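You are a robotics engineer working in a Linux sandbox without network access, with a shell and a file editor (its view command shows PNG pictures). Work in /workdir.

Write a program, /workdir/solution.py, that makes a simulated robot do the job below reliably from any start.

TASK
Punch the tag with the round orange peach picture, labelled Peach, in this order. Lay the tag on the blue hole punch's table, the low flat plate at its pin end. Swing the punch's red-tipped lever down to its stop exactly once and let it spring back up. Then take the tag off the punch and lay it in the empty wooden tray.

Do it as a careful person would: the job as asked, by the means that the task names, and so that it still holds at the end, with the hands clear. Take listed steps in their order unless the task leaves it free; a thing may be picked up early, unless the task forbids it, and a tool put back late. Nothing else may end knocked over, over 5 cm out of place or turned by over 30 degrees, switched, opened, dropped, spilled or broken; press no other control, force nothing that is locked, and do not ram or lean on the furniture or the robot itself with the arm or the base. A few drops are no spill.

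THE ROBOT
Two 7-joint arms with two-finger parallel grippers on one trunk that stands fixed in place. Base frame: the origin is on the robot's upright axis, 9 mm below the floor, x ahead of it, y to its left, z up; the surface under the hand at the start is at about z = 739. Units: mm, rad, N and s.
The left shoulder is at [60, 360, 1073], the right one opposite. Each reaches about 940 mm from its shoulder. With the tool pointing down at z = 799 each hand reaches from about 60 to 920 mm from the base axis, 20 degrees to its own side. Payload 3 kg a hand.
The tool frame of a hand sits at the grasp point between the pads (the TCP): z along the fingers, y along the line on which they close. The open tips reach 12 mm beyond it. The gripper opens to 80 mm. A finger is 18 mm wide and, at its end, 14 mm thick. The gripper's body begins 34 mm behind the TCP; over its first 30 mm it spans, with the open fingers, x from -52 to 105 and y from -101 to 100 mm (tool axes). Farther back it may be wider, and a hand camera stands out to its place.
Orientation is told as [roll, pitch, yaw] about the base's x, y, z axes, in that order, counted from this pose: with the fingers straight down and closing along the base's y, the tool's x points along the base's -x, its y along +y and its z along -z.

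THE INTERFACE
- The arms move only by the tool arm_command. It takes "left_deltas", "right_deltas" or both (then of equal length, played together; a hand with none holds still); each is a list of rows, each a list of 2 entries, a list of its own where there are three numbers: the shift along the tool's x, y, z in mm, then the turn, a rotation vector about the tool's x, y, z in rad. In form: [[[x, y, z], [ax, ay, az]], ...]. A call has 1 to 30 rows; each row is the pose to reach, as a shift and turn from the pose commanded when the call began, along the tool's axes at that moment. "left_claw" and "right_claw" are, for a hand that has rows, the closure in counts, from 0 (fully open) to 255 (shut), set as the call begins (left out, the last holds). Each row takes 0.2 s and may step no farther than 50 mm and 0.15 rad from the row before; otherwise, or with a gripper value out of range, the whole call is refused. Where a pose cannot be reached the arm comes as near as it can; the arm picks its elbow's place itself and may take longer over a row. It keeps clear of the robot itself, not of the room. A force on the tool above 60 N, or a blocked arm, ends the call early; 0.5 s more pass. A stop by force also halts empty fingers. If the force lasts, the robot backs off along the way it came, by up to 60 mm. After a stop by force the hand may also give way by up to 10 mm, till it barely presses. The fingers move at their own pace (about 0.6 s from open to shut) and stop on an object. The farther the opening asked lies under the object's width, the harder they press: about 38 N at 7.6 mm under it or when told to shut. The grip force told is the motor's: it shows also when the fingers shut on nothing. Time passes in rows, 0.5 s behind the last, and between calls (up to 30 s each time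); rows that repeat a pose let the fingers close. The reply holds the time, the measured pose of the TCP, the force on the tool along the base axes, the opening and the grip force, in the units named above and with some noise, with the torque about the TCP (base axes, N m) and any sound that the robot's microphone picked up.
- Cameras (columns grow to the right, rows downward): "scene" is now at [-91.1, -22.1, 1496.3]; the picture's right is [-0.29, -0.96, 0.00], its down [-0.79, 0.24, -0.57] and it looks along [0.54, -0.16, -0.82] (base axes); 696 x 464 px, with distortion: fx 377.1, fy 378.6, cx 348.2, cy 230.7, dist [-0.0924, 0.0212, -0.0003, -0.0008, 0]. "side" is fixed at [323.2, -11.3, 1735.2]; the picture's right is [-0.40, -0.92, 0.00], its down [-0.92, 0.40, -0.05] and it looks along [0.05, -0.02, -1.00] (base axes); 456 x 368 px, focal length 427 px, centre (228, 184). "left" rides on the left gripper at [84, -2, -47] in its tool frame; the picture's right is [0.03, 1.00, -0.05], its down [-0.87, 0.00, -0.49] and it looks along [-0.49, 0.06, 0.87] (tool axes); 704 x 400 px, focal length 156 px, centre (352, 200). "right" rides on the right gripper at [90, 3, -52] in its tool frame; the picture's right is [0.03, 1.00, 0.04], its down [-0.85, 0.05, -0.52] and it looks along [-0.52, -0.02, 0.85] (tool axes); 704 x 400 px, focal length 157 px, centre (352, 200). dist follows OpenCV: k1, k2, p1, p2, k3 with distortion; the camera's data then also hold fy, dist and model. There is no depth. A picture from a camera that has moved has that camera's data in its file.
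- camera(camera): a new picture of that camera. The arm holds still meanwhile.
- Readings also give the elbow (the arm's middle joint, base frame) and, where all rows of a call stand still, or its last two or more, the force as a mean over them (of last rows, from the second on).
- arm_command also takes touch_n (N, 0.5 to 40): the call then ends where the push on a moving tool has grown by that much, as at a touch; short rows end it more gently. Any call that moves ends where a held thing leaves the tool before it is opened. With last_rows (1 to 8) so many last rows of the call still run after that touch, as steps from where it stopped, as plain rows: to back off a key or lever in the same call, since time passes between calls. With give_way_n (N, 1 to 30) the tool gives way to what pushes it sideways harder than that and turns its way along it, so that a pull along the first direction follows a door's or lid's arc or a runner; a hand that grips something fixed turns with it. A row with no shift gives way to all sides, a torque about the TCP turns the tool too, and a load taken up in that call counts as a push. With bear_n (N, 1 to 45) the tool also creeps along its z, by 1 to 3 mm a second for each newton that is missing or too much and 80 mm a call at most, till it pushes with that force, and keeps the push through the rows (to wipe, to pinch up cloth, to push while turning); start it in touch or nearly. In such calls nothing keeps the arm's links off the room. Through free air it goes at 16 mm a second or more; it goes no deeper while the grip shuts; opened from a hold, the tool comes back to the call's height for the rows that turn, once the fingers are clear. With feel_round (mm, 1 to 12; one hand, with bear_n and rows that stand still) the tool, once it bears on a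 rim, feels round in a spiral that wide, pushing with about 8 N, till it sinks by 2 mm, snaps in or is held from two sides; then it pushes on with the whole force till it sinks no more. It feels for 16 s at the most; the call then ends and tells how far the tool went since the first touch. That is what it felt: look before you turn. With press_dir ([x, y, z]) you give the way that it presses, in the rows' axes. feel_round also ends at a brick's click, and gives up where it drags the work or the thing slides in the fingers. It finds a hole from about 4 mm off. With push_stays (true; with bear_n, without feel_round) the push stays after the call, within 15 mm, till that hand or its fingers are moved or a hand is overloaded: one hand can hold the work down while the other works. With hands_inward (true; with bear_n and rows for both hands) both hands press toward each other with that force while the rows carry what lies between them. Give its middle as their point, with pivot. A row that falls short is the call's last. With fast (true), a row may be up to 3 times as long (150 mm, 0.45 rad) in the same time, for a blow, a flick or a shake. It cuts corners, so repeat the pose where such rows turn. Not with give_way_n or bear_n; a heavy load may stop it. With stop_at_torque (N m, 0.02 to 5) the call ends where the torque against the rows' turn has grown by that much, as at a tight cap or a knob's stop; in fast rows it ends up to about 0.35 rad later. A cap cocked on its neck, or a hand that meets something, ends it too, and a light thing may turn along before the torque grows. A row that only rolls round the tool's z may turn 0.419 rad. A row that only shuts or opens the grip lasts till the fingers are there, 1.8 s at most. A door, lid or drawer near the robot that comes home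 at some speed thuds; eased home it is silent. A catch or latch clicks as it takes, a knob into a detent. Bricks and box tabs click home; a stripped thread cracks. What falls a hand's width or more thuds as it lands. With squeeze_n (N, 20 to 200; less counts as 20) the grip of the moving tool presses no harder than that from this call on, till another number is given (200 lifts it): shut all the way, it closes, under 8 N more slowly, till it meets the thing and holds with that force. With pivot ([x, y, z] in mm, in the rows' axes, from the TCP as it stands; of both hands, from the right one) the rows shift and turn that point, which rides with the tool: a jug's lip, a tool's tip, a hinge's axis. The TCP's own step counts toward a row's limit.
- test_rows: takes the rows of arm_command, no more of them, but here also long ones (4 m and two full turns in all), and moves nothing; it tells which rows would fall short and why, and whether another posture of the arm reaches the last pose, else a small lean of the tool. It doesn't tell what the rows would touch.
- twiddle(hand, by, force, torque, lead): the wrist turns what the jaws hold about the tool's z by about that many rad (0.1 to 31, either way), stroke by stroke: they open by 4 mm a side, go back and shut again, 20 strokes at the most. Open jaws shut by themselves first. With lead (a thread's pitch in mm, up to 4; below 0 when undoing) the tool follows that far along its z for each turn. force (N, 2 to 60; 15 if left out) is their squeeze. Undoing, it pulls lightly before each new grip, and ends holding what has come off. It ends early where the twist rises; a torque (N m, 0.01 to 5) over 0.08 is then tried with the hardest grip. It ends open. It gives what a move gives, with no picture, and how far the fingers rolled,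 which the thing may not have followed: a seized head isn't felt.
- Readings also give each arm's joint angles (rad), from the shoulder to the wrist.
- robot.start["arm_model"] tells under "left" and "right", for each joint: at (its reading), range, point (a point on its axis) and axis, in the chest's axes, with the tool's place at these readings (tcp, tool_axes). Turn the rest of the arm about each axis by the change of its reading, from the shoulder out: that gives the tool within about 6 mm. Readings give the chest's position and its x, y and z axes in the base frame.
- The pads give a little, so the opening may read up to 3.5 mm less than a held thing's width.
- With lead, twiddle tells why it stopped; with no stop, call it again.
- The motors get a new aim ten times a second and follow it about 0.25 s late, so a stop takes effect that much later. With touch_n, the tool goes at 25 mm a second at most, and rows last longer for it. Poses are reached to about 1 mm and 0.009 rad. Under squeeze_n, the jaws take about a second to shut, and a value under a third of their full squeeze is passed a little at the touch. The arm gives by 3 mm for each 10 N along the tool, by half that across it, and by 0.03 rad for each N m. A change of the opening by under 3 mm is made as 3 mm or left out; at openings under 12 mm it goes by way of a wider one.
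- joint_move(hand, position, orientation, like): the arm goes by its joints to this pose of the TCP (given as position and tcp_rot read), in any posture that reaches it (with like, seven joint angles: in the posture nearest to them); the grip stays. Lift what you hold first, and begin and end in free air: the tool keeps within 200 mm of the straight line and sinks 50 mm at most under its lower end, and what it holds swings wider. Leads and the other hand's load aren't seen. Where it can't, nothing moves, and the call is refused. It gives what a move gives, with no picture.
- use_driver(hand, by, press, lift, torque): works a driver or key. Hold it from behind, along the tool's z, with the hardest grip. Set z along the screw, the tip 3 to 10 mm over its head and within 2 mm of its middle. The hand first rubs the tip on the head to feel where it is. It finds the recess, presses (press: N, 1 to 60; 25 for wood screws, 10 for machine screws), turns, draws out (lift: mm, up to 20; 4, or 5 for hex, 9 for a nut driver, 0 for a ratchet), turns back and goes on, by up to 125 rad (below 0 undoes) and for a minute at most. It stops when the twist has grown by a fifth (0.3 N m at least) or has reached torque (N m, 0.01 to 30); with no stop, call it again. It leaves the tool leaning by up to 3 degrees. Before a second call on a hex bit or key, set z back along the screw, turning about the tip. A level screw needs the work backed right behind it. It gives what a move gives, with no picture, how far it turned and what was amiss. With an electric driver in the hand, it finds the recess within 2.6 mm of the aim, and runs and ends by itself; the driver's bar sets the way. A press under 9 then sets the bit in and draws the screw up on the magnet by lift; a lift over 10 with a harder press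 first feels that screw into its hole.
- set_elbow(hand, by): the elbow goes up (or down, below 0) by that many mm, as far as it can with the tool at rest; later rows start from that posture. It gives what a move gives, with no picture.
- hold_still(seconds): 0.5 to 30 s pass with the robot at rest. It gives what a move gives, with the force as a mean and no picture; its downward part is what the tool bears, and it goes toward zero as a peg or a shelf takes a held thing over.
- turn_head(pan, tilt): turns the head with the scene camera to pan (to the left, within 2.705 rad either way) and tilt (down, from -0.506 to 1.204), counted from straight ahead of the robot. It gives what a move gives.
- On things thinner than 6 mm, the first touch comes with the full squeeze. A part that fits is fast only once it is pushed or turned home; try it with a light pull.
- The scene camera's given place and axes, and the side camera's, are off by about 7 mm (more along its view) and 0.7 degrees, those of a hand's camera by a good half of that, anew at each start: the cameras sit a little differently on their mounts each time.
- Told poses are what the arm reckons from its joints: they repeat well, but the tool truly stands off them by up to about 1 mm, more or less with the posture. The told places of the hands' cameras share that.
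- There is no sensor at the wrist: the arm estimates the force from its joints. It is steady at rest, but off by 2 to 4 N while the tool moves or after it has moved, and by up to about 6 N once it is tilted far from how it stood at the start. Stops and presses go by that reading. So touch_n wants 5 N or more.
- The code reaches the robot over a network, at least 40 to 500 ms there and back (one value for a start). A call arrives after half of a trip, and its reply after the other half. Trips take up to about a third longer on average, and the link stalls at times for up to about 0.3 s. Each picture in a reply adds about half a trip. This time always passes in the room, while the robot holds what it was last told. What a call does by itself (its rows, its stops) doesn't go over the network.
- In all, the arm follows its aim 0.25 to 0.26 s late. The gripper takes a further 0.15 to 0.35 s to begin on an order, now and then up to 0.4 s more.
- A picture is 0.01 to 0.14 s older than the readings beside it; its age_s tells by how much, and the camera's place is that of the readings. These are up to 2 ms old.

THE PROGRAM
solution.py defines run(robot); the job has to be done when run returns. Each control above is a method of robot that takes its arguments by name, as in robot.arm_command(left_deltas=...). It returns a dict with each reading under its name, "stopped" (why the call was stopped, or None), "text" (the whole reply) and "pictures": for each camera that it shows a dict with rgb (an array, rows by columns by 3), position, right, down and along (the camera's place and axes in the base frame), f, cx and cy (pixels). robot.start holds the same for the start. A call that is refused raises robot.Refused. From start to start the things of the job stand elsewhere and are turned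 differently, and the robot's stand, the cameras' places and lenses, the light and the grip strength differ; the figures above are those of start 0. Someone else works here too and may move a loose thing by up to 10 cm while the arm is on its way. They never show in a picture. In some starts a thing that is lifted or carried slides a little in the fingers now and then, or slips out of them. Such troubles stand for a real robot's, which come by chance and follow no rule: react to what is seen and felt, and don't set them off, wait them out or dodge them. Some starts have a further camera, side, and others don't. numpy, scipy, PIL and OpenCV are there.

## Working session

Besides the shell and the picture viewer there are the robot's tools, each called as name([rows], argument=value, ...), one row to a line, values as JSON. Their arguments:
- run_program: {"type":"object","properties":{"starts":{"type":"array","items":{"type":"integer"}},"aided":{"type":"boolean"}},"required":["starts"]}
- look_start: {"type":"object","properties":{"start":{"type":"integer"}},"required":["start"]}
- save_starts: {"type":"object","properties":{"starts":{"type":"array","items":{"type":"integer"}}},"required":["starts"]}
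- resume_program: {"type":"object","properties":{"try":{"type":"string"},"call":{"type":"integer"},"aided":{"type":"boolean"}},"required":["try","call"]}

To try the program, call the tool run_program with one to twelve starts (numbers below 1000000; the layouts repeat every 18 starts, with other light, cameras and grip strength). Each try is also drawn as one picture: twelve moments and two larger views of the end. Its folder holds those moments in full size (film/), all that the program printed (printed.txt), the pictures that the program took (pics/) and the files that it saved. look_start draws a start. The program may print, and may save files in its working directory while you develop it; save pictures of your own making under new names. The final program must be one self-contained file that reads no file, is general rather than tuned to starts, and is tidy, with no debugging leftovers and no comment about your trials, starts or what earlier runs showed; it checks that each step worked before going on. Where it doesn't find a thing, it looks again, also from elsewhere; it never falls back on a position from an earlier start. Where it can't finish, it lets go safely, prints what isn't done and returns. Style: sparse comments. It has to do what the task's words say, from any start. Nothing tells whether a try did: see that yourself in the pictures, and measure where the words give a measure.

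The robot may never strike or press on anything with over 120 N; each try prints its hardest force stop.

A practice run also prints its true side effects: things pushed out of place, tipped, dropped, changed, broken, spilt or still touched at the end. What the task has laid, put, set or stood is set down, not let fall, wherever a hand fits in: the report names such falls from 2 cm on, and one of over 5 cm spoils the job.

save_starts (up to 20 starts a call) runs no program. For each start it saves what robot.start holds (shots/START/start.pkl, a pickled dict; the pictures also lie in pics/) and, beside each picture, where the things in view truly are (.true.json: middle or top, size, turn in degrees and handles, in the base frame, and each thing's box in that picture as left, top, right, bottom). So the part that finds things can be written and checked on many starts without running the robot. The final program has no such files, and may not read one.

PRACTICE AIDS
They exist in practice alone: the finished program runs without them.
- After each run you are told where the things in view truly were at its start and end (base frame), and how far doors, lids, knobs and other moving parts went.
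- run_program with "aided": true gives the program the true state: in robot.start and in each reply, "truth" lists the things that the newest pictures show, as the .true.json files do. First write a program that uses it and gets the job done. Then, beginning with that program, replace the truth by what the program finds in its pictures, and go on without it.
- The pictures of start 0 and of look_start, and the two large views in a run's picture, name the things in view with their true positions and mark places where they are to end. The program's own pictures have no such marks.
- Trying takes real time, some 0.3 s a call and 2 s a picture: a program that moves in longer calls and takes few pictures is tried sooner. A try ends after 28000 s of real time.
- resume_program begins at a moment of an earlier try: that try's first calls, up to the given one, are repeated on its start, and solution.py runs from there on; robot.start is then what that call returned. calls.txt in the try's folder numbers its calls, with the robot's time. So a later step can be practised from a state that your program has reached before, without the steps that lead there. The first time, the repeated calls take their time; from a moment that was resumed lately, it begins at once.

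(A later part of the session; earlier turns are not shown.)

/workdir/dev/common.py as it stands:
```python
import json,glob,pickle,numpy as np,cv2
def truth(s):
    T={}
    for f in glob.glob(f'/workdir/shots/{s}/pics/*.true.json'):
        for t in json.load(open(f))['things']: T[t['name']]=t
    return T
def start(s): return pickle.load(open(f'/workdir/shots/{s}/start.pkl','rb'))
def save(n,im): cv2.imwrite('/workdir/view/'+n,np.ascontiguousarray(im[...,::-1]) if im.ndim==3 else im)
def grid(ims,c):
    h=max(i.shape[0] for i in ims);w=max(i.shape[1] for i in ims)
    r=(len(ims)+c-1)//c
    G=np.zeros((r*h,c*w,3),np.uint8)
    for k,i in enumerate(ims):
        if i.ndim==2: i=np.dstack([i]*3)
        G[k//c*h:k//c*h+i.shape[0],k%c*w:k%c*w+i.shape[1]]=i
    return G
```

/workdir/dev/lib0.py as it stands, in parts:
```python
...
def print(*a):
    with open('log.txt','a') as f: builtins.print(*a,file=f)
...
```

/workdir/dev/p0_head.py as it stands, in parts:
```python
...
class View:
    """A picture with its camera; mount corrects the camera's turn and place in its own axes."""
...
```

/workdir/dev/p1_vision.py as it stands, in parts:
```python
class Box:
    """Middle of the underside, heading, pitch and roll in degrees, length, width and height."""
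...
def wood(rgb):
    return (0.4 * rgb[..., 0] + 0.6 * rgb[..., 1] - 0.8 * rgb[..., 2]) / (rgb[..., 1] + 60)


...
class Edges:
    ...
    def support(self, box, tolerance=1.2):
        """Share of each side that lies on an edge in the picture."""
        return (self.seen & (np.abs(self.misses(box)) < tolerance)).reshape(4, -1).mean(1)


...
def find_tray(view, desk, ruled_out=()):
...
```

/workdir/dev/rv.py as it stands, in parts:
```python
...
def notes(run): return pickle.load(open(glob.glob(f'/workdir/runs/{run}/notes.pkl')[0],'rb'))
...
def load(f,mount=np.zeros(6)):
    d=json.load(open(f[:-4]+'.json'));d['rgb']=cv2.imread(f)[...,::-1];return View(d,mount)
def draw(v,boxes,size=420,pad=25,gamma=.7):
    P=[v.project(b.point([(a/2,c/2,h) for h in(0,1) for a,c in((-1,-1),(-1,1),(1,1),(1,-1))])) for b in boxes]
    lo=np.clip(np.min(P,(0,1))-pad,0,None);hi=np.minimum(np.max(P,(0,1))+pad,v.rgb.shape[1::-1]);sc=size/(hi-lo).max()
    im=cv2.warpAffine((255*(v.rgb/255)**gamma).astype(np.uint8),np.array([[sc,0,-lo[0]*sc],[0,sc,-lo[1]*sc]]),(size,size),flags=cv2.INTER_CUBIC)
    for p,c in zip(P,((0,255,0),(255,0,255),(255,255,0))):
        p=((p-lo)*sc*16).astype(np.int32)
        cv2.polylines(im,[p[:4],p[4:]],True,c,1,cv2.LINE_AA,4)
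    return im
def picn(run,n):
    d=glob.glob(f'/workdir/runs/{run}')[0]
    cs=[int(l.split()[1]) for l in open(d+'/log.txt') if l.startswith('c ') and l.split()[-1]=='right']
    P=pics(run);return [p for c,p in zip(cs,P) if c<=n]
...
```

run_program(starts=[109,111,113,114])

```text
start 109: the program ran to its end; ended at 643 s after 405 calls; force stops 0; side effects: none; picture: runs/024_start109/film.png
truly, at the start (base frame, mm): peach tag middle [465.0, 244.0, 741.0], its own corners [[411.0, 268.0, 741.0], [418.0, 208.0, 741.0], [519.0, 220.0, 741.0], [512.0, 279.0, 741.0]], 100% lying open; tag punch's table top [437.0, 78.0, 732.0], turned -88.0 degrees; tag punch lever middle [526.0, 82.0, 784.0], turned to -0.0 degrees (shut 0.0, open 21.0); wooden tag tray middle [468.0, -66.0, 729.0], turned 147.0 degrees; thread tension dial middle [659.0, -414.0, 950.0], turned to 90.0 degrees (shut 0.0, open 180.0); bobbin cover middle [633.0, -363.0, 796.0], slid to 0.0 (shut 0.0, open 35.0); accessory drawer middle [679.0, -297.0, 759.0], slid to 0.0 (shut 0.0, open 54.0); brown thread bobbin middle [652.0, -362.0, 787.0], turned -88.0 degrees; plum tag middle [627.0, -52.0, 720.0], its own corners [[576.0, -21.0, 720.0], [576.0, -81.0, 720.0], [677.0, -82.0, 720.0], [678.0, -22.0, 720.0]], 100% lying open; presser foot middle [704.0, -360.0, 832.0], slid to 6.0 (shut 0.0, open 9.0); feed dog middle [690.0, -361.0, 795.0], slid to -0.0 (shut -1.0, open 3.0); lemon tag middle [620.0, 29.0, 720.0], its own corners [[565.0, 51.0, 720.0], [574.0, -9.0, 720.0], [674.0, 6.0, 720.0], [665.0, 66.0, 720.0]], 100% lying open; presser foot lever middle [798.0, -345.0, 885.0], turned to 70.0 degrees (shut 0.0, open 70.0); tag punch middle [504.0, 81.0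, 746.0], turned -88.0 degrees; stitch width dial middle [655.0, -497.0, 920.0], turned to 96.0 degrees (shut 0.0, open 120.0); journal page middle [625.0, 367.0, 720.0], its own corners [[548.0, 411.0, 720.0], [558.0, 310.0, 720.0], [701.0, 323.0, 720.0], [691.0, 424.0, 720.0]], 100% lying open
truly, at the end (base frame, mm): peach tag middle [438.0, 79.0, 732.0], its own corners [[386.0, 106.0, 732.0], [389.0, 46.0, 732.0], [490.0, 51.0, 732.0], [488.0, 111.0, 732.0]], 100% lying open; tag punch's table top [437.0, 78.0, 732.0], turned -88.0 degrees; tag punch lever middle [526.0, 82.0, 784.0], turned to -0.0 degrees (shut 0.0, open 21.0); wooden tag tray middle [468.0, -66.0, 729.0], turned 147.0 degrees; tag punch middle [504.0, 81.0, 746.0], turned -88.0 degrees; plum tag middle [627.0, -52.0, 720.0], its own corners [[576.0, -21.0, 720.0], [576.0, -81.0, 720.0], [677.0, -82.0, 720.0], [678.0, -22.0, 720.0]], 100% lying open; lemon tag middle [620.0, 29.0, 720.0], its own corners [[565.0, 51.0, 720.0], [574.0, -9.0, 720.0], [674.0, 6.0, 720.0], [665.0, 66.0, 720.0]], 100% lying open; apple tag middle [620.0, 109.0, 720.0], its own corners [[569.0, 139.0, 720.0], [569.0, 79.0, 720.0], [671.0, 79.0, 720.0], [671.0, 139.0, 720.0]], 100% lying open; bobbin cover middle [633.0, -363.0, 796.0], slid to 0.0 (shut 0.0, open 35.0); accessory drawer middle [679.0, -297.0, 759.0], slid to 0.0 (shut 0.0, open 54.0); cream ribbon reel middle [468.0, 244.0, 730.0], turned -88.0 degrees; brown thread bobbin middle [652.0, -362.0, 787.0], turned -88.0 degrees; thread tension dial middle [659.0, -414.0, 950.0], turned to 90.0 degrees (shut 0.0, open 180.0); brown backing card middle [753.0, -25.0, 720.0], its own corners [[697.0, 10.0, 720.0], [697.0, -58.0, 720.0], [808.0, -59.0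, 720.0], [809.0, 8.0, 720.0]], 100% lying open; presser foot middle [704.0, -360.0, 832.0], slid to 6.0 (shut 0.0, open 9.0); feed dog middle [690.0, -361.0, 795.0], slid to -0.0 (shut -1.0, open 3.0)
truly, parts that move: tag punch lever turns from 0 (shut) to 21 (open) degrees: -0 at the start, -0 to 21 on the way, -0 at the end; thread tension dial turns from 0 (shut) to 180 (open) degrees: 90 at the start, 90 to 90 on the way, 90 at the end; bobbin cover slides from 0 (shut) to 35 (open) mm: 0 at the start, 0 to 0 on the way, 0 at the end; accessory drawer slides from 0 (shut) to 54 (open) mm: 0 at the start, 0 to 0 on the way, 0 at the end; presser foot slides from 0 (shut) to 9 (open) mm: 6 at the start, 6 to 6 on the way, 6 at the end; feed dog slides from -1 (shut) to 3 (open) mm: -0 at the start, -0 to -0 on the way, -0 at the end; presser foot lever turns from 0 (shut) to 70 (open) degrees: 70 at the start, 70 to 70 on the way, 70 at the end; stitch width dial turns from 0 (shut) to 120 (open) degrees: 96 at the start, 96 to 96 on the way, 96 at the end
Not done: laying it in the tray (the views of the tray don't agree).

start 111: the program ran to its end; ended at 214 s after 157 calls; force stops 0; side effects: none; picture: runs/024_start111/film.png
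truly, at the start (base frame, mm): peach tag middle [430.0, 371.0, 805.0], its own corners [[370.0, 394.0, 805.0], [380.0, 330.0, 805.0], [489.0, 347.0, 805.0], [479.0, 412.0, 805.0]], 100% lying open; tag punch's table top [408.0, 190.0, 795.0], turned -85.0 degrees; tag punch lever middle [504.0, 198.0, 852.0], turned to -0.0 degrees (shut 0.0, open 21.0); wooden tag tray middle [398.0, -62.0, 793.0], turned 47.0 degrees; cream ribbon reel middle [430.0, 371.0, 794.0], turned -85.0 degrees; thread tension dial middle [674.0, -332.0, 1033.0], turned to 90.0 degrees (shut 0.0, open 180.0); tag punch middle [480.0, 196.0, 811.0], turned -85.0 degrees; needle bar middle [706.0, -272.0, 932.0], slid to 0.0 (shut -1.0, open 23.0); muslin strip middle [591.0, 352.0, 783.0], its own corners [[528.0, 381.0, 783.0], [529.0, 329.0, 783.0], [655.0, 324.0, 783.0], [654.0, 377.0, 783.0]], 100% lying open; plum tag middle [620.0, 59.0, 783.0], its own corners [[564.0, 90.0, 783.0], [566.0, 25.0, 783.0], [676.0, 29.0, 783.0], [674.0, 94.0, 783.0]], 100% lying open; bobbin cover middle [643.0, -278.0, 865.0], slid to 0.0 (shut 0.0, open 38.0); presser foot middle [720.0, -271.0, 904.0], slid to 6.5 (shut 0.0, open 9.0); accessory drawer middle [690.0, -204.0, 825.0], slid to 0.0 (shut 0.0, open 59.0); journal page middle [596.0, 512.0, 783.0], its own corners [[511.0, 556.0, 783.0], [527.0, 447.0, 783.0], [680.0, 469.0, 783.0], [665.0, 578.0, 783.0]], 100% lying open; brown thread bobbin middle [663.0, -276.0, 855.0], turned -85.0 degrees; lemon tag middle [608.0, 146.0, 783.0], its own corners [[548.0, 167.0, 783.0], [560.0, 103.0, 783.0], [668.0, 124.0, 783.0], [656.0, 188.0, 783.0]], 100% lying open
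truly, at the end (base frame, mm): peach tag middle [397.0, -61.0, 787.0], its own corners [[378.0, 0.0, 787.0], [335.0, -48.0, 787.0], [416.0, -122.0, 787.0], [460.0, -74.0, 787.0]], 100% lying open; tag punch's table top [409.0, 190.0, 795.0], turned -85.0 degrees; tag punch lever middle [505.0, 198.0, 852.0], turned to -0.0 degrees (shut 0.0, open 21.0); wooden tag tray middle [394.0, -57.0, 793.0], turned 48.0 degrees; bobbin cover middle [643.0, -278.0, 865.0], slid to 0.0 (shut 0.0, open 38.0); plum tag middle [620.0, 59.0, 783.0], its own corners [[564.0, 90.0, 783.0], [566.0, 25.0, 783.0], [676.0, 29.0, 783.0], [674.0, 94.0, 783.0]], 100% lying open; needle bar middle [706.0, -272.0, 932.0], slid to 0.0 (shut -1.0, open 23.0); accessory drawer middle [690.0, -204.0, 825.0], slid to 0.0 (shut 0.0, open 59.0); tag punch middle [481.0, 196.0, 811.0], turned -85.0 degrees; presser foot middle [720.0, -271.0, 904.0], slid to 6.5 (shut 0.0, open 9.0); lemon tag middle [611.0, 144.0, 783.0], its own corners [[549.0, 158.0, 783.0], [569.0, 96.0, 783.0], [674.0, 130.0, 783.0], [654.0, 192.0, 783.0]], 100% lying open; stitch width dial middle [674.0, -421.0, 1000.0], turned to 96.0 degrees (shut 0.0, open 120.0); apple tag middle [606.0, 232.0, 783.0], its own corners [[549.0, 261.0, 783.0], [553.0, 196.0, 783.0], [663.0, 204.0, 783.0], [659.0, 268.0, 783.0]], 100% lying open; presser foot lever middle [821.0, -249.0, 962.0], turned to 70.0 degrees (shut 0.0, open 70.0)
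truly, parts that move: tag punch lever turns from 0 (shut) to 21 (open) degrees: -0 at the start, -0 to 21 on the way, -0 at the end; thread tension dial turns from 0 (shut) to 180 (open) degrees: 90 at the start, 90 to 90 on the way, 90 at the end; needle bar slides from -1 (shut) to 23 (open) mm: 0 at the start, 0 to 0 on the way, 0 at the end; bobbin cover slides from 0 (shut) to 38 (open) mm: 0 at the start, 0 to 0 on the way, 0 at the end; presser foot slides from 0 (shut) to 9 (open) mm: 6.5 at the start, 6.5 to 6.5 on the way, 6.5 at the end; accessory drawer slides from 0 (shut) to 59 (open) mm: 0 at the start, 0 to 0 on the way, 0 at the end; presser foot lever turns from 0 (shut) to 70 (open) degrees: 70 at the start, 70 to 70 on the way, 70 at the end; stitch width dial turns from 0 (shut) to 120 (open) degrees: 96 at the start, 96 to 96 on the way, 96 at the end

start 113: the program ran to its end; ended at 219 s after 153 calls; force stops 0; side effects: none; picture: runs/024_start113/film.png
truly, at the start (base frame, mm): peach tag middle [542.0, 167.0, 724.0], its own corners [[494.0, 198.0, 724.0], [492.0, 140.0, 724.0], [590.0, 135.0, 724.0], [592.0, 193.0, 724.0]], 100% lying open; tag punch's table top [491.0, 13.0, 716.0], turned -97.0 degrees; tag punch lever middle [575.0, 3.0, 766.0], turned to -0.0 degrees (shut 0.0, open 21.0); wooden tag tray middle [441.0, -323.0, 713.0], turned 103.0 degrees; cream ribbon reel middle [542.0, 167.0, 714.0], turned -97.0 degrees; muslin strip middle [680.0, 121.0, 705.0], its own corners [[629.0, 157.0, 705.0], [621.0, 112.0, 705.0], [730.0, 85.0, 705.0], [739.0, 131.0, 705.0]], 100% lying open; journal page middle [713.0, 260.0, 704.0], its own corners [[647.0, 313.0, 704.0], [641.0, 215.0, 704.0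], [779.0, 207.0, 704.0], [785.0, 305.0, 704.0]], 100% lying open; thread tension dial middle [628.0, -490.0, 927.0], turned to 90.0 degrees (shut 0.0, open 180.0); apple tag middle [669.0, 15.0, 705.0], its own corners [[625.0, 51.0, 705.0], [617.0, -7.0, 705.0], [714.0, -21.0, 705.0], [722.0, 36.0, 705.0]], 100% lying open; tag punch middle [554.0, 5.0, 730.0], turned -97.0 degrees; pear picture middle [806.0, 108.0, 704.0], its own corners [[765.0, 144.0, 704.0], [755.0, 89.0, 704.0], [847.0, 72.0, 704.0], [857.0, 127.0, 704.0]], 100% lying open; cherry picture middle [798.0, 34.0, 704.0], its own corners [[752.0, 63.0, 704.0], [750.0, 7.0, 704.0], [844.0, 4.0, 704.0], [845.0, 60.0, 704.0]], 100% lying open; bobbin cover middle [611.0, -438.0, 777.0], slid to 0.0 (shut 0.0, open 34.0); presser foot middle [679.0, -446.0, 812.0], slid to 5.8 (shut 0.0, open 8.0); lemon tag middle [657.0, -62.0, 705.0], its own corners [[608.0, -33.0, 705.0], [607.0, -91.0, 705.0], [706.0, -92.0, 705.0], [706.0, -34.0, 705.0]], 100% lying open; brown thread bobbin middle [628.0, -440.0, 769.0], turned -97.0 degrees
truly, at the end (base frame, mm): peach tag middle [442.0, -325.0, 708.0], its own corners [[460.0, -271.0, 708.0], [403.0, -282.0, 708.0], [423.0, -379.0, 708.0], [480.0, -367.0, 708.0]], 100% lying open; tag punch's table top [491.0, 13.0, 716.0], turned -97.0 degrees; tag punch lever middle [576.0, 3.0, 766.0], turned to -0.0 degrees (shut 0.0, open 21.0); wooden tag tray middle [441.0, -323.0, 713.0], turned 103.0 degrees; tag punch middle [554.0, 5.0, 730.0], turned -97.0 degrees; lemon tag middle [657.0, -62.0, 705.0], its own corners [[608.0, -33.0, 705.0], [607.0, -91.0, 705.0], [706.0, -92.0, 705.0], [706.0, -34.0, 705.0]], 100% lying open; plum tag middle [652.0,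 -140.0, 705.0], its own corners [[608.0, -103.0, 705.0], [598.0, -160.0, 705.0], [695.0, -176.0, 705.0], [705.0, -119.0, 705.0]], 100% lying open; apple tag middle [669.0, 15.0, 705.0], its own corners [[625.0, 51.0, 705.0], [617.0, -7.0, 705.0], [714.0, -21.0, 705.0], [722.0, 36.0, 705.0]], 100% lying open; cream ribbon reel middle [543.0, 167.0, 714.0], turned -97.0 degrees; muslin strip middle [680.0, 121.0, 705.0], its own corners [[629.0, 157.0, 705.0], [621.0, 112.0, 705.0], [730.0, 85.0, 705.0], [739.0, 131.0, 705.0]], 100% lying open; thread take-up link middle [633.0, -437.0, 952.0], slid to 0.0 (shut -2.0, open 34.0); brown backing card middle [776.0, -133.0, 705.0], its own corners [[728.0, -92.0, 705.0], [717.0, -156.0, 705.0], [823.0, -174.0, 705.0], [834.0, -110.0, 705.0]], 100% lying open; bobbin cover middle [611.0, -438.0, 777.0], slid to 0.0 (shut 0.0, open 34.0); accessory drawer middle [665.0, -382.0, 742.0], slid to 0.0 (shut 0.0, open 52.0); beige backing card middle [785.0, -50.0, 705.0], its own corners [[734.0, -13.0, 705.0], [729.0, -78.0, 705.0], [836.0, -86.0, 705.0], [841.0, -21.0, 705.0]], 100% lying open
truly, parts that move: tag punch lever turns from 0 (shut) to 21 (open) degrees: -0 at the start, -0 to 21 on the way, -0 at the end; thread tension dial turns from 0 (shut) to 180 (open) degrees: 90 at the start, 90 to 90 on the way, 90 at the end; bobbin cover slides from 0 (shut) to 34 (open) mm: 0 at the start, 0 to 0 on the way, 0 at the end; presser foot slides from 0 (shut) to 8 (open) mm: 5.8 at the start, 5.8 to 5.8 on the way, 5.8 at the end; accessory drawer slides from 0 (shut) to 52 (open) mm: 0 at the start, 0 to 0 on the way, 0 at the end; presser foot lever turns from 0 (shut) to 70 (open) degrees: 70 at the start, 70 to 70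 on the way, 70 at the end; feed dog slides from -1 (shut) to 3 (open) mm: -0 at the start, -0 to -0 on the way, -0 at the end; stitch width dial turns from 0 (shut) to 120 (open) degrees: 96 at the start, 96 to 96 on the way, 96 at the end

start 114: the program ran to its end; ended at 210 s after 154 calls; force stops 0; side effects: none; picture: runs/024_start114/film.png
truly, at the start (base frame, mm): peach tag middle [545.0, 247.0, 713.0], its own corners [[493.0, 271.0, 713.0], [499.0, 214.0, 713.0], [596.0, 223.0, 713.0], [591.0, 281.0, 713.0]], 100% lying open; tag punch's table top [516.0, 88.0, 705.0], turned -89.0 degrees; tag punch lever middle [601.0, 90.0, 755.0], turned to -0.0 degrees (shut 0.0, open 21.0); wooden tag tray middle [449.0, -151.0, 702.0], turned -104.0 degrees; cream ribbon reel middle [545.0, 247.0, 703.0], turned 92.0 degrees; thread tension dial middle [722.0, -390.0, 916.0], turned to 90.0 degrees (shut 0.0, open 180.0); journal page middle [700.0, 364.0, 694.0], its own corners [[628.0, 407.0, 694.0], [635.0, 309.0, 694.0], [773.0, 320.0, 694.0], [765.0, 418.0, 694.0]], 100% lying open; muslin strip middle [687.0, 222.0, 694.0], its own corners [[633.0, 251.0, 694.0], [630.0, 204.0, 694.0], [742.0, 194.0, 694.0], [745.0, 240.0, 694.0]], 100% lying open; needle bar middle [753.0, -338.0, 826.0], slid to 0.0 (shut -1.0, open 21.0); bobbin cover middle [698.0, -340.0, 767.0], slid to 0.0 (shut 0.0, open 34.0); tag punch middle [580.0, 90.0, 719.0], turned -89.0 degrees; presser foot middle [766.0, -338.0, 802.0], slid to 5.8 (shut 0.0, open 8.0); stitch width dial middle [717.0, -469.0, 887.0], turned to 96.0 degrees (shut 0.0, open 120.0); accessory drawer middle [743.0, -277.0, 731.0], slid to 0.0 (shut 0.0, open 52.0); apple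 tag middle [692.0, 115.0, 694.0], its own corners [[643.0, 144.0, 694.0], [643.0, 87.0, 694.0], [741.0, 86.0, 694.0], [741.0, 144.0, 694.0]], 100% lying open; stitch length dial middle [707.0, -509.0, 887.0], turned to 60.0 degrees (shut 0.0, open 90.0)
truly, at the end (base frame, mm): peach tag middle [446.0, -157.0, 698.0], its own corners [[487.0, -117.0, 698.0], [431.0, -102.0, 698.0], [405.0, -197.0, 698.0], [461.0, -212.0, 698.0]], 100% lying open; tag punch's table top [519.0, 89.0, 705.0], turned -89.0 degrees; tag punch lever middle [604.0, 90.0, 756.0], turned to -0.0 degrees (shut 0.0, open 21.0); wooden tag tray middle [449.0, -151.0, 702.0], turned -104.0 degrees; tag punch middle [583.0, 90.0, 719.0], turned -89.0 degrees; plum tag middle [696.0, -40.0, 694.0], its own corners [[648.0, -9.0, 694.0], [647.0, -67.0, 694.0], [744.0, -70.0, 694.0], [746.0, -12.0, 694.0]], 100% lying open; lemon tag middle [693.0, 37.0, 694.0], its own corners [[640.0, 59.0, 694.0], [648.0, 2.0, 694.0], [745.0, 14.0, 694.0], [738.0, 71.0, 694.0]], 100% lying open; apple tag middle [694.0, 114.0, 694.0], its own corners [[645.0, 144.0, 694.0], [644.0, 86.0, 694.0], [742.0, 85.0, 694.0], [743.0, 142.0, 694.0]], 100% lying open; bobbin cover middle [698.0, -340.0, 767.0], slid to 0.0 (shut 0.0, open 34.0); cream ribbon reel middle [546.0, 247.0, 703.0], turned 91.0 degrees; accessory drawer middle [743.0, -277.0, 731.0], slid to 0.0 (shut 0.0, open 52.0); needle bar middle [753.0, -338.0, 826.0], slid to 0.0 (shut -1.0, open 21.0)
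truly, parts that move: tag punch lever turns from 0 (shut) to 21 (open) degrees: -0 at the start, -0 to 21 on the way, -0 at the end; thread tension dial turns from 0 (shut) to 180 (open) degrees: 90 at the start, 90 to 90 on the way, 90 at the end; needle bar slides from -1 (shut) to 21 (open) mm: 0 at the start, 0 to 0 on the way, 0 at the end; bobbin cover slides from 0 (shut) to 34 (open) mm: 0 at the start, 0 to 0 on the way, 0 at the end; presser foot slides from 0 (shut) to 8 (open) mm: 5.8 at the start, 5.8 to 5.8 on the way, 5.8 at the end; stitch width dial turns from 0 (shut) to 120 (open) degrees: 96 at the start, 96 to 96 on the way, 96 at the end; accessory drawer slides from 0 (shut) to 52 (open) mm: 0 at the start, 0 to 0 on the way, 0 at the end; stitch length dial turns from 0 (shut) to 90 (open) degrees: 60 at the start, 60 to 60 on the way, 60 at the end
```

```bash
cd /workdir; grep '^#' runs/024_start109/log.txt | cut -c1-170 | head -40; cat dev/rv.py; ls runs/024_start109/pics | head -60 | tr '\n' ' '
```

```text
# 23 calib 5 [-0.    0.    0.    2.82  4.73 -4.25] 1.00
# 31 punch [0.79 1.   0.83 0.85]
# 31 survey
# 39 measure True 1.00 [0.82 0.78 0.83 0.79] [-0.06 -0.02  0.15  0.08  1.12 -0.93]
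# 39 located [-0.13  0.49] [-34.16 168.35   4.01]
# 43 confirm [1. 1. 1. 1.] [ 0.46 -0.11  0.   -0.11]
# 46 touch True 1.17
# 47 confirm [1.   0.69 1.   0.81] [ 0.31 -0.18  0.   -0.21]
# 47 under
# 56 confirm [0.95 0.77 1.   0.69] [ 1.77 -1.29  0.   -0.07]
# 70 measure False 0.72 [0.61 0.46 0.64 0.55] [ 4.17 -1.77  2.61 -4.42  1.9  -0.03]
# 70 located [-0.77  1.18] [-0.53  0.78  0.08]
# 74 confirm [0.5  0.65 1.   1.  ] [-1.24  0.08  0.   -0.06]
# 91 lever 25.50 20.86 [-5.7 -5.6 15.6]
# 97 sprang [1.  1.  0.4 1. ]
# 105 tray [1.   0.75 1.   0.5 ] [163.42 138.87   5.  ]
# 118 tray [1.   0.9  0.9  0.85] [146.33 105.56   3.69]
# 147 SETBACK the tray was not found
# 162 tray [1.  1.  1.  0.5] [163.51 138.14   5.19]
# 175 tray [1.   0.88 0.95 0.9 ] [146.23 105.56   3.8 ]
# 175 SETBACK the views of the tray don't agree
# 190 tray [1.   0.97 1.   0.5 ] [163.88 138.9    4.76]
# 203 tray [1.   0.88 0.95 1.  ] [146.66 106.01   3.29]
# 203 SETBACK the views of the tray don't agree
# 218 tray [1.   0.97 1.   0.5 ] [163.34 138.27   5.66]
# 231 tray [1.   0.88 0.95 0.95] [146.44 105.55   3.75]
# 231 SETBACK the views of the tray don't agree
# 246 tray [0.97 1.   1.   0.5 ] [163.83 138.66   4.82]
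# 259 tray [1.   0.88 0.93 0.97] [146.24 105.56   3.71]
# 259 SETBACK the views of the tray don't agree
# 274 tray [1.   0.95 1.   0.5 ] [163.46 138.22   5.57]
# 287 tray [1.   0.88 0.95 0.97] [146.28 105.48   4.08]
# 287 SETBACK the views of the tray don't agree
# 302 tray [1.  1.  1.  0.5] [163.46 137.86   5.61]
# 315 tray [1.   0.9  0.97 1.  ] [146.4  105.68   3.7 ]
# 315 SETBACK the views of the tray don't agree
# 330 tray [1.   0.93 1.   0.5 ] [163.71 138.74   4.88]
# 343 tray [1.   0.9  0.93 0.95] [146.47 105.73   3.53]
# 343 SETBACK the views of the tray don't agree
# 358 tray [1.  1.  1.  0.5] [163.82 138.44   5.11]
from t2 import *
import os
np.set_printoptions(suppress=True,linewidth=200,precision=2)
def notes(run): return pickle.load(open(glob.glob(f'/workdir/runs/{run}/notes.pkl')[0],'rb'))
def pics(run): return sorted(f for f in glob.glob(f'/workdir/runs/{run}/pics/*right.png') if '/000_' not in f)
def load(f,mount=np.zeros(6)):
    d=json.load(open(f[:-4]+'.json'));d['rgb']=cv2.imread(f)[...,::-1];return View(d,mount)
def draw(v,boxes,size=420,pad=25,gamma=.7):
    P=[v.project(b.point([(a/2,c/2,h) for h in(0,1) for a,c in((-1,-1),(-1,1),(1,1),(1,-1))])) for b in boxes]
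    lo=np.clip(np.min(P,(0,1))-pad,0,None);hi=np.minimum(np.max(P,(0,1))+pad,v.rgb.shape[1::-1]);sc=size/(hi-lo).max()
    im=cv2.warpAffine((255*(v.rgb/255)**gamma).astype(np.uint8),np.array([[sc,0,-lo[0]*sc],[0,sc,-lo[1]*sc]]),(size,size),flags=cv2.INTER_CUBIC)
    for p,c in zip(P,((0,255,0),(255,0,255),(255,255,0))):
        p=((p-lo)*sc*16).astype(np.int32)
        cv2.polylines(im,[p[:4],p[4:]],True,c,1,cv2.LINE_AA,4)
    return im
def picn(run,n):
    d=glob.glob(f'/workdir/runs/{run}')[0]
    cs=[int(l.split()[1]) for l in open(d+'/log.txt') if l.startswith('c ') and l.split()[-1]=='right']
    P=pics(run);return [p for c,p in zip(cs,P) if c<=n]
def startviews(run): 
    d=glob.glob(f'/workdir/runs/{run}')[0]
    return [load(f'{d}/pics/000_{k}.png') for k in('scene','left','right')]
000_left.json 000_left.png 000_right.json 000_right.png 000_scene.json 000_scene.png 000_side.json 000_side.png 004_scene.json 004_scene.png 008_right.json 008_right.png 014_right.json 014_right.png 019_right.json 019_right.png 024_right.json 024_right.png 029_right.json 029_right.png 034_right.json 034_right.png 039_right.json 039_right.png 044_right.json 044_right.png 049_right.json 049_right.png 054_right.json 054_right.png 059_right.json 059_right.png 070_right.json 070_right.png 083_right.json 083_right.png 088_right.json 088_right.png 093_right.json 093_right.png 120_right.json 120_right.png 125_right.json 125_right.png 129_right.json 129_right.png 134_right.json 134_right.png 135_scene.json 135_scene.png 139_right.json 139_right.png 144_right.json 144_right.png 148_right.json 148_right.png 149_scene.json 149_scene.png 153_right.json 153_right.png 
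```

View /workdir/runs/024_start109/film.png

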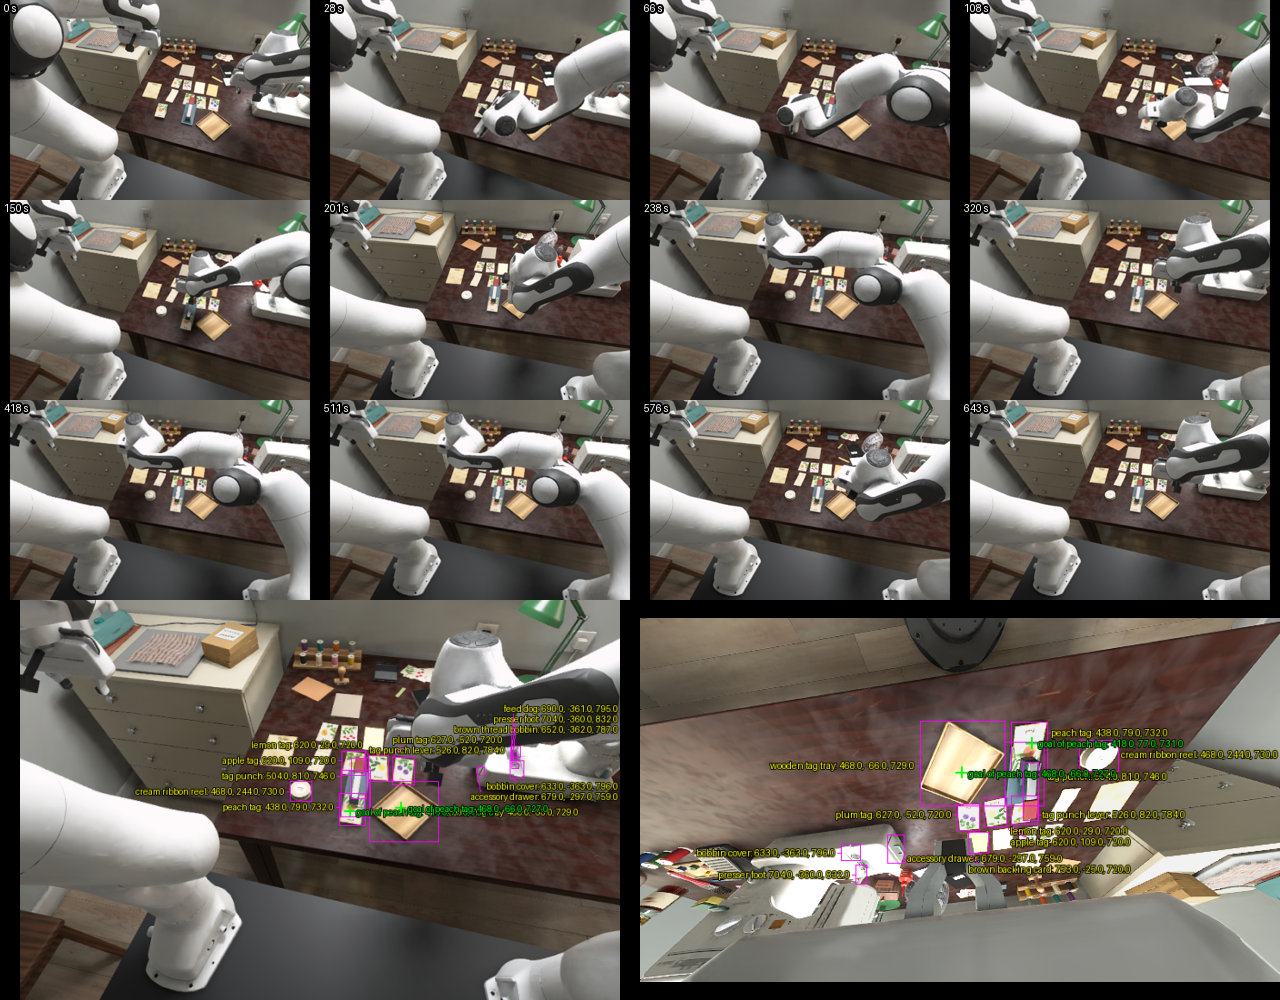

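```bash
cd /workdir/dev; cat t2.py | head -20; cat > t7.py <<'E'
from rv import *
run='024_start109'
N=notes(run); st=[n for n in N if n[0]=='tray'][0]; S=st[2]
P=picn(run,st[1])[-2:]
V=[load(p,S['mount']) for p in P]
tr=Box(S['tray']); print(tr.numbers,S['desk'])
true=Box(468,-66,S['desk'],147,0,0,162,134,18)
ims=[draw(v,[tr,true],500,gamma=1) for v in V]
W=[]
for v in V:
    import copy; w=copy.copy(v); w.rgb=np.repeat(np.clip(wood(v.rgb)*400,0,255)[...,None],3,-1); W.append(draw(w,[Box(true.numbers[:6],200,170,0)],500,pad=5,gamma=1))
cv2.imwrite('/workdir/view/a.png',np.vstack([np.hstack(ims),np.hstack(W)])[...,::-1])
E
python3 t7.py
```

```text
from common import *
import time,sys
exec(open('p0_head.py').read()+open('p1_vision.py').read())
def tb(t):
    c=np.array(t['peach tag']['own_corners']);z=t['wooden tag tray']['foot_top_z'][0]
    d=(c[2]+c[3]-c[0]-c[1])/2
    tag=Box(c.mean(0),bearing(d),0,0,np.linalg.norm(d),np.linalg.norm(c[0]+c[3]-c[1]-c[2])/2,0)
    p=t["tag punch's table"];k=p['size'][1]/103;h=p['yaw']+90
    pu=Box((p['top']+about('z',h)@[66.3*k,0,0])[:2],z,h,0,0,PUNCH_SIZE*k)
    r=t['wooden tag tray'];tr=Box(r['centre'][:2],z,r['yaw'],0,0,r['size'])
    return tag,pu,tr,z
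def err(a,b,per=180):
    if a is None: return '   -   '
    return '%3.0f/%3.0f'%(np.linalg.norm((a.centre-b.centre)[:2]),wrap(a.heading-b.heading,per))
if __name__=='__main__':
  for s in eval(sys.argv[1]):
    t=truth(s%18);d=start(s);tag,pu,tr,z=tb(t);t0=time.time()
    V=[View(d['pictures'][k]) for k in('scene','left','right')]
    hz=min(d['left_position'][2],d['right_position'][2])
    zz=desk_height(V,hz-450,hz-170)
[467.82 -61.88 719.52 147.36   0.     0.   163.42 138.87   5.  ] 719.5243251241703
```

View /workdir/view/a.png

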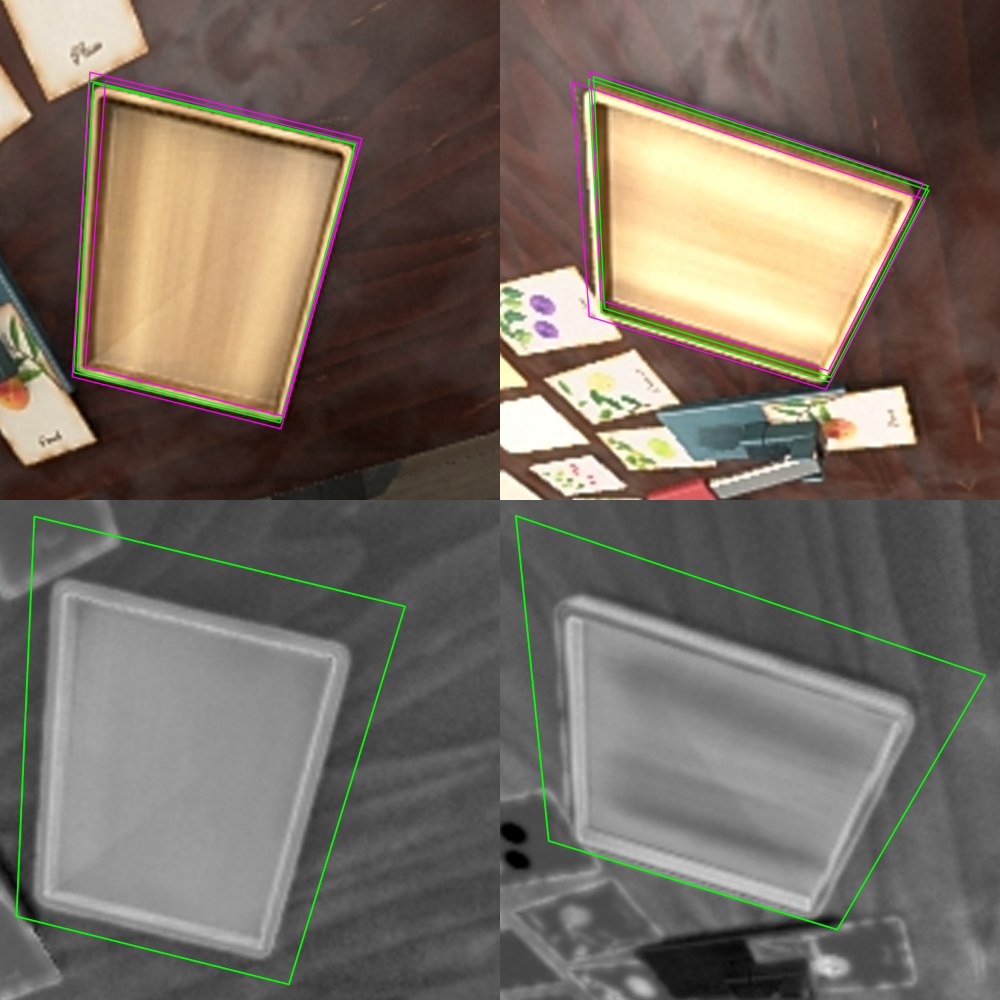

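```bash
cd /workdir/dev; cat common.py | head -30; cat > t8.py <<'E'
from t2 import *
np.set_printoptions(suppress=True,linewidth=200,precision=1)
seen={}
for s in range(58):
    t=truth(s)
    if 'peach tag' not in t or 'wooden tag tray' not in t: continue
    c=np.array(t['peach tag']['own_corners']);k=np.linalg.norm(c[2]+c[3]-c[0]-c[1])/2/102
    if s<22: print(s,round(k,3),np.array(t['wooden tag tray']['size'])/k,end=' | ')
    for n,x in t.items():
        if 'size' in x:
            a,b=sorted(x['size'][:2])[::-1]
            if 110<a/k<240 and 85<b/k<200: seen.setdefault(n,[]).append((a/k,b/k,x['size'][2]/k))
print()
for n,v in seen.items(): print(n,len(v),np.min(v,0),np.max(v,0))
E
python3 t8.py; for r in 111 114; do grep -E '^#' ../runs/024_start$r/log.txt | grep 'tray\|approach\|lever\|confirm'| cut -c1-120; done
```

```text
import json,glob,pickle,numpy as np,cv2
def truth(s):
    T={}
    for f in glob.glob(f'/workdir/shots/{s}/pics/*.true.json'):
        for t in json.load(open(f))['things']: T[t['name']]=t
    return T
def start(s): return pickle.load(open(f'/workdir/shots/{s}/start.pkl','rb'))
def save(n,im): cv2.imwrite('/workdir/view/'+n,np.ascontiguousarray(im[...,::-1]) if im.ndim==3 else im)
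def grid(ims,c):
    h=max(i.shape[0] for i in ims);w=max(i.shape[1] for i in ims)
    r=(len(ims)+c-1)//c
    G=np.zeros((r*h,c*w,3),np.uint8)
    for k,i in enumerate(ims):
        if i.ndim==2: i=np.dstack([i]*3)
        G[k//c*h:k//c*h+i.shape[0],k%c*w:k%c*w+i.shape[1]]=i
    return G
0 1.0 [160.9 117.9  17. ] | 1 0.997 [155.5 132.5  17.1] | 2 1.098 [165.7 122.   18.2] | 3 1.082 [160.8 126.6  18.5] | 4 1.054 [153.7 125.2  18. ] | 5 0.962 [165.4 120.6  17.7] | 6 0.96 [158.3 124.9  16.7] | 7 1.059 [144.4 122.7  17.9] | 8 1.073 [151.9 121.1  17.7] | 9 1.108 [150.7 130.9  17.1] | 10 0.991 [150.3 121.1  19.2] | 11 0.98 [151.  136.7  16.3] | 12 1.048 [158.4 132.6  16.2] | 13 1.103 [159.5 130.5  16.3] | 14 0.978 [163.5 137.   17.4] | 15 1.074 [150.9 135.1  18.6] | 16 0.975 [157.9 119.   17.4] | 17 1.101 [154.4 128.1  16.3] | 18 1.0 [160.9 117.9  17. ] | 19 0.997 [155.5 132.5  17.1] | 20 1.103 [165.  121.5  18.1] | 21 1.082 [160.8 126.6  18.5] | 
wooden tag tray 57 [144.4 117.9  16.1] [165.7 137.   19.2]
# 46 confirm [1. 1. 1. 1.] [-0.36  0.08  0.   -0.14]
# 50 confirm [1.   0.69 1.   0.75] [-0.19  0.26  0.   -0.24]
# 60 confirm [0.94 0.92 0.92 0.49] [-1.15  0.51  0.   -0.61]
# 78 confirm [0.5  0.62 0.96 1.  ] [-0.23  1.17  0.   -0.95]
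# 95 lever 25.50 21.01 [-2.8 -4.4 16.1]
# 109 tray [1. 1. 1. 1.] [175.63 139.08  22.43]
# 121 confirm [1.   0.38 1.   0.5 ] [-0.34 -0.27  0.   -0.32]
# 125 confirm [1.   0.38 0.88 0.31] [-0.27 -0.37  0.   -0.45]
# 130 approach -42.61 270 45
# 134 confirm [1.  0.4 0.  1. ] [ 0.84 -0.13  0.    0.04]
# 146 tray [1. 1. 1. 1.] [175.08 138.76  22.96]
# 43 confirm [1. 1. 1. 1.] [ 0.09  0.66  0.   -0.07]
# 47 confirm [1.   0.81 1.   1.  ] [ 0.82  0.98  0.   -0.2 ]
# 56 confirm [0.93 1.   0.9  0.67] [-2.28 -0.98  0.   -0.29]
# 74 confirm [0.5  0.62 0.98 1.  ] [-1.86  0.89  0.   -0.46]
# 92 lever 27.00 21.26 [-0.3 -1.8 16.5]
# 106 tray [1. 1. 1. 1.] [154.62 122.19  16.82]
# 118 confirm [1.   0.38 1.   0.5 ] [ 0.73  0.62  0.   -0.32]
# 122 confirm [1.   0.44 0.88 0.44] [ 1.13  1.17  0.   -0.77]
# 127 approach -104.77 180 45
# 131 confirm [0.   1.   0.   0.65] [ 0.33 -0.92  0.    0.24]
# 143 tray [1. 1. 1. 1.] [155.09 122.52  16.86]
```

```bash
cd /workdir/dev; cat > t8.py <<'E'
from t2 import *
import t2
from multiprocessing import Pool
np.set_printoptions(suppress=True,linewidth=200,precision=1)
t2.best_of=lambda f:f
def one(s):
    t=truth(s%18) if 'peach tag' not in truth(s) or 'wooden tag tray' not in truth(s) else truth(s)
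    c=np.array(t['peach tag']['own_corners']);k=np.linalg.norm(c[2]+c[3]-c[0]-c[1])/2/102
    r=t['wooden tag tray'];z=r['foot_top_z'][0]
    v=View(start(s)['pictures']['scene'])
    F=sorted(t2.find_tray(v,z),key=lambda p:-p[0]);out=[]
    for sc,b in F:
        if all(np.linalg.norm(b.centre-o[1].centre)>40 for o in out): out.append((sc,b))
    res=[]
    for sc,b in out:
        n=min(t,key=lambda n:np.linalg.norm(np.array(t[n].get('centre',[0,0,0]))[:2]-b.centre[:2]))
        if np.linalg.norm(np.array(t[n]['centre'])[:2]-b.centre[:2])>25:n='?'
        res.append((n,sc,b.length/k,b.width/k,b.support.mean(),(b.width-r['size'][1]),sc-out[0][0]))
    return res
seen={}
for res in Pool(8).map(one,range(58)):
    for r in res: seen.setdefault(r[0],[]).append(r[1:])
np.set_printoptions(precision=2)
for n,v in seen.items(): print(n,len(v),np.min(v,0),np.max(v,0))
print(np.array(seen['?']))
seen={}
for s in range(58):
    t=truth(s)
    if 'peach tag' not in t: continue
    c=np.array(t['peach tag']['own_corners']);k=np.linalg.norm(c[2]+c[3]-c[0]-c[1])/2/102
    for n,x in t.items():
        if 'own_corners' in x:
            c=np.array(x['own_corners']);a,b=sorted([np.linalg.norm(c[1]-c[0]),np.linalg.norm(c[2]-c[1])])[::-1]
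            if b/k>75: seen.setdefault(n,[]).append((a/k,b/k))
for n,v in seen.items(): print(n,len(v),np.min(v,0),np.max(v,0))
E
nproc; time OMP_NUM_THREADS=1 python3 t8.py
```

```text
2
wooden tag tray 57 [  0.13 144.84 116.6    0.88  -6.08   0.  ] [  0.5  168.09 142.73   1.     8.55   0.  ]
journal page 8 [  0.07 134.52 101.99   0.71 -32.33  -0.29] [  0.16 164.58 105.23   1.   -19.36  -0.11]
? 16 [ -0.   131.44  97.63   0.69 -40.19  -0.3 ] [  0.32 167.76 136.23   1.    10.83   0.  ]
[[  0.22 136.17 101.56   1.   -18.34  -0.19]
 [  0.08 156.49 101.16   0.74 -21.44  -0.23]
 [  0.21 158.15 103.05   0.74 -25.47  -0.22]
 [  0.04 162.04 103.55   0.72 -16.43  -0.24]
 [  0.32 165.64 136.22   0.78  10.83  -0.15]
 [  0.15 138.98 104.68   1.   -31.37  -0.19]
 [  0.03 131.44  97.63   1.   -40.19  -0.17]
 [  0.06 155.91 100.91   0.69 -29.91  -0.3 ]
 [  0.2  154.8  136.23   0.97   3.76   0.  ]
 [  0.13 135.13 101.81   1.   -18.1   -0.27]
 [  0.28 132.96  97.83   1.   -36.61  -0.14]
 [  0.13 139.18 104.87   1.   -16.04  -0.16]
 [  0.12 167.76 107.16   0.72 -29.95  -0.22]
 [  0.13 135.26 101.09   1.   -17.43  -0.22]
 [ -0.   149.46  98.45   0.72 -19.51  -0.29]
 [  0.2  140.94 103.34   1.   -25.15  -0.13]]
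journal page 34 [142.81 101.65] [145.28 103.54]
real	0m7.415s
user	0m13.392s
sys	0m0.480s
```

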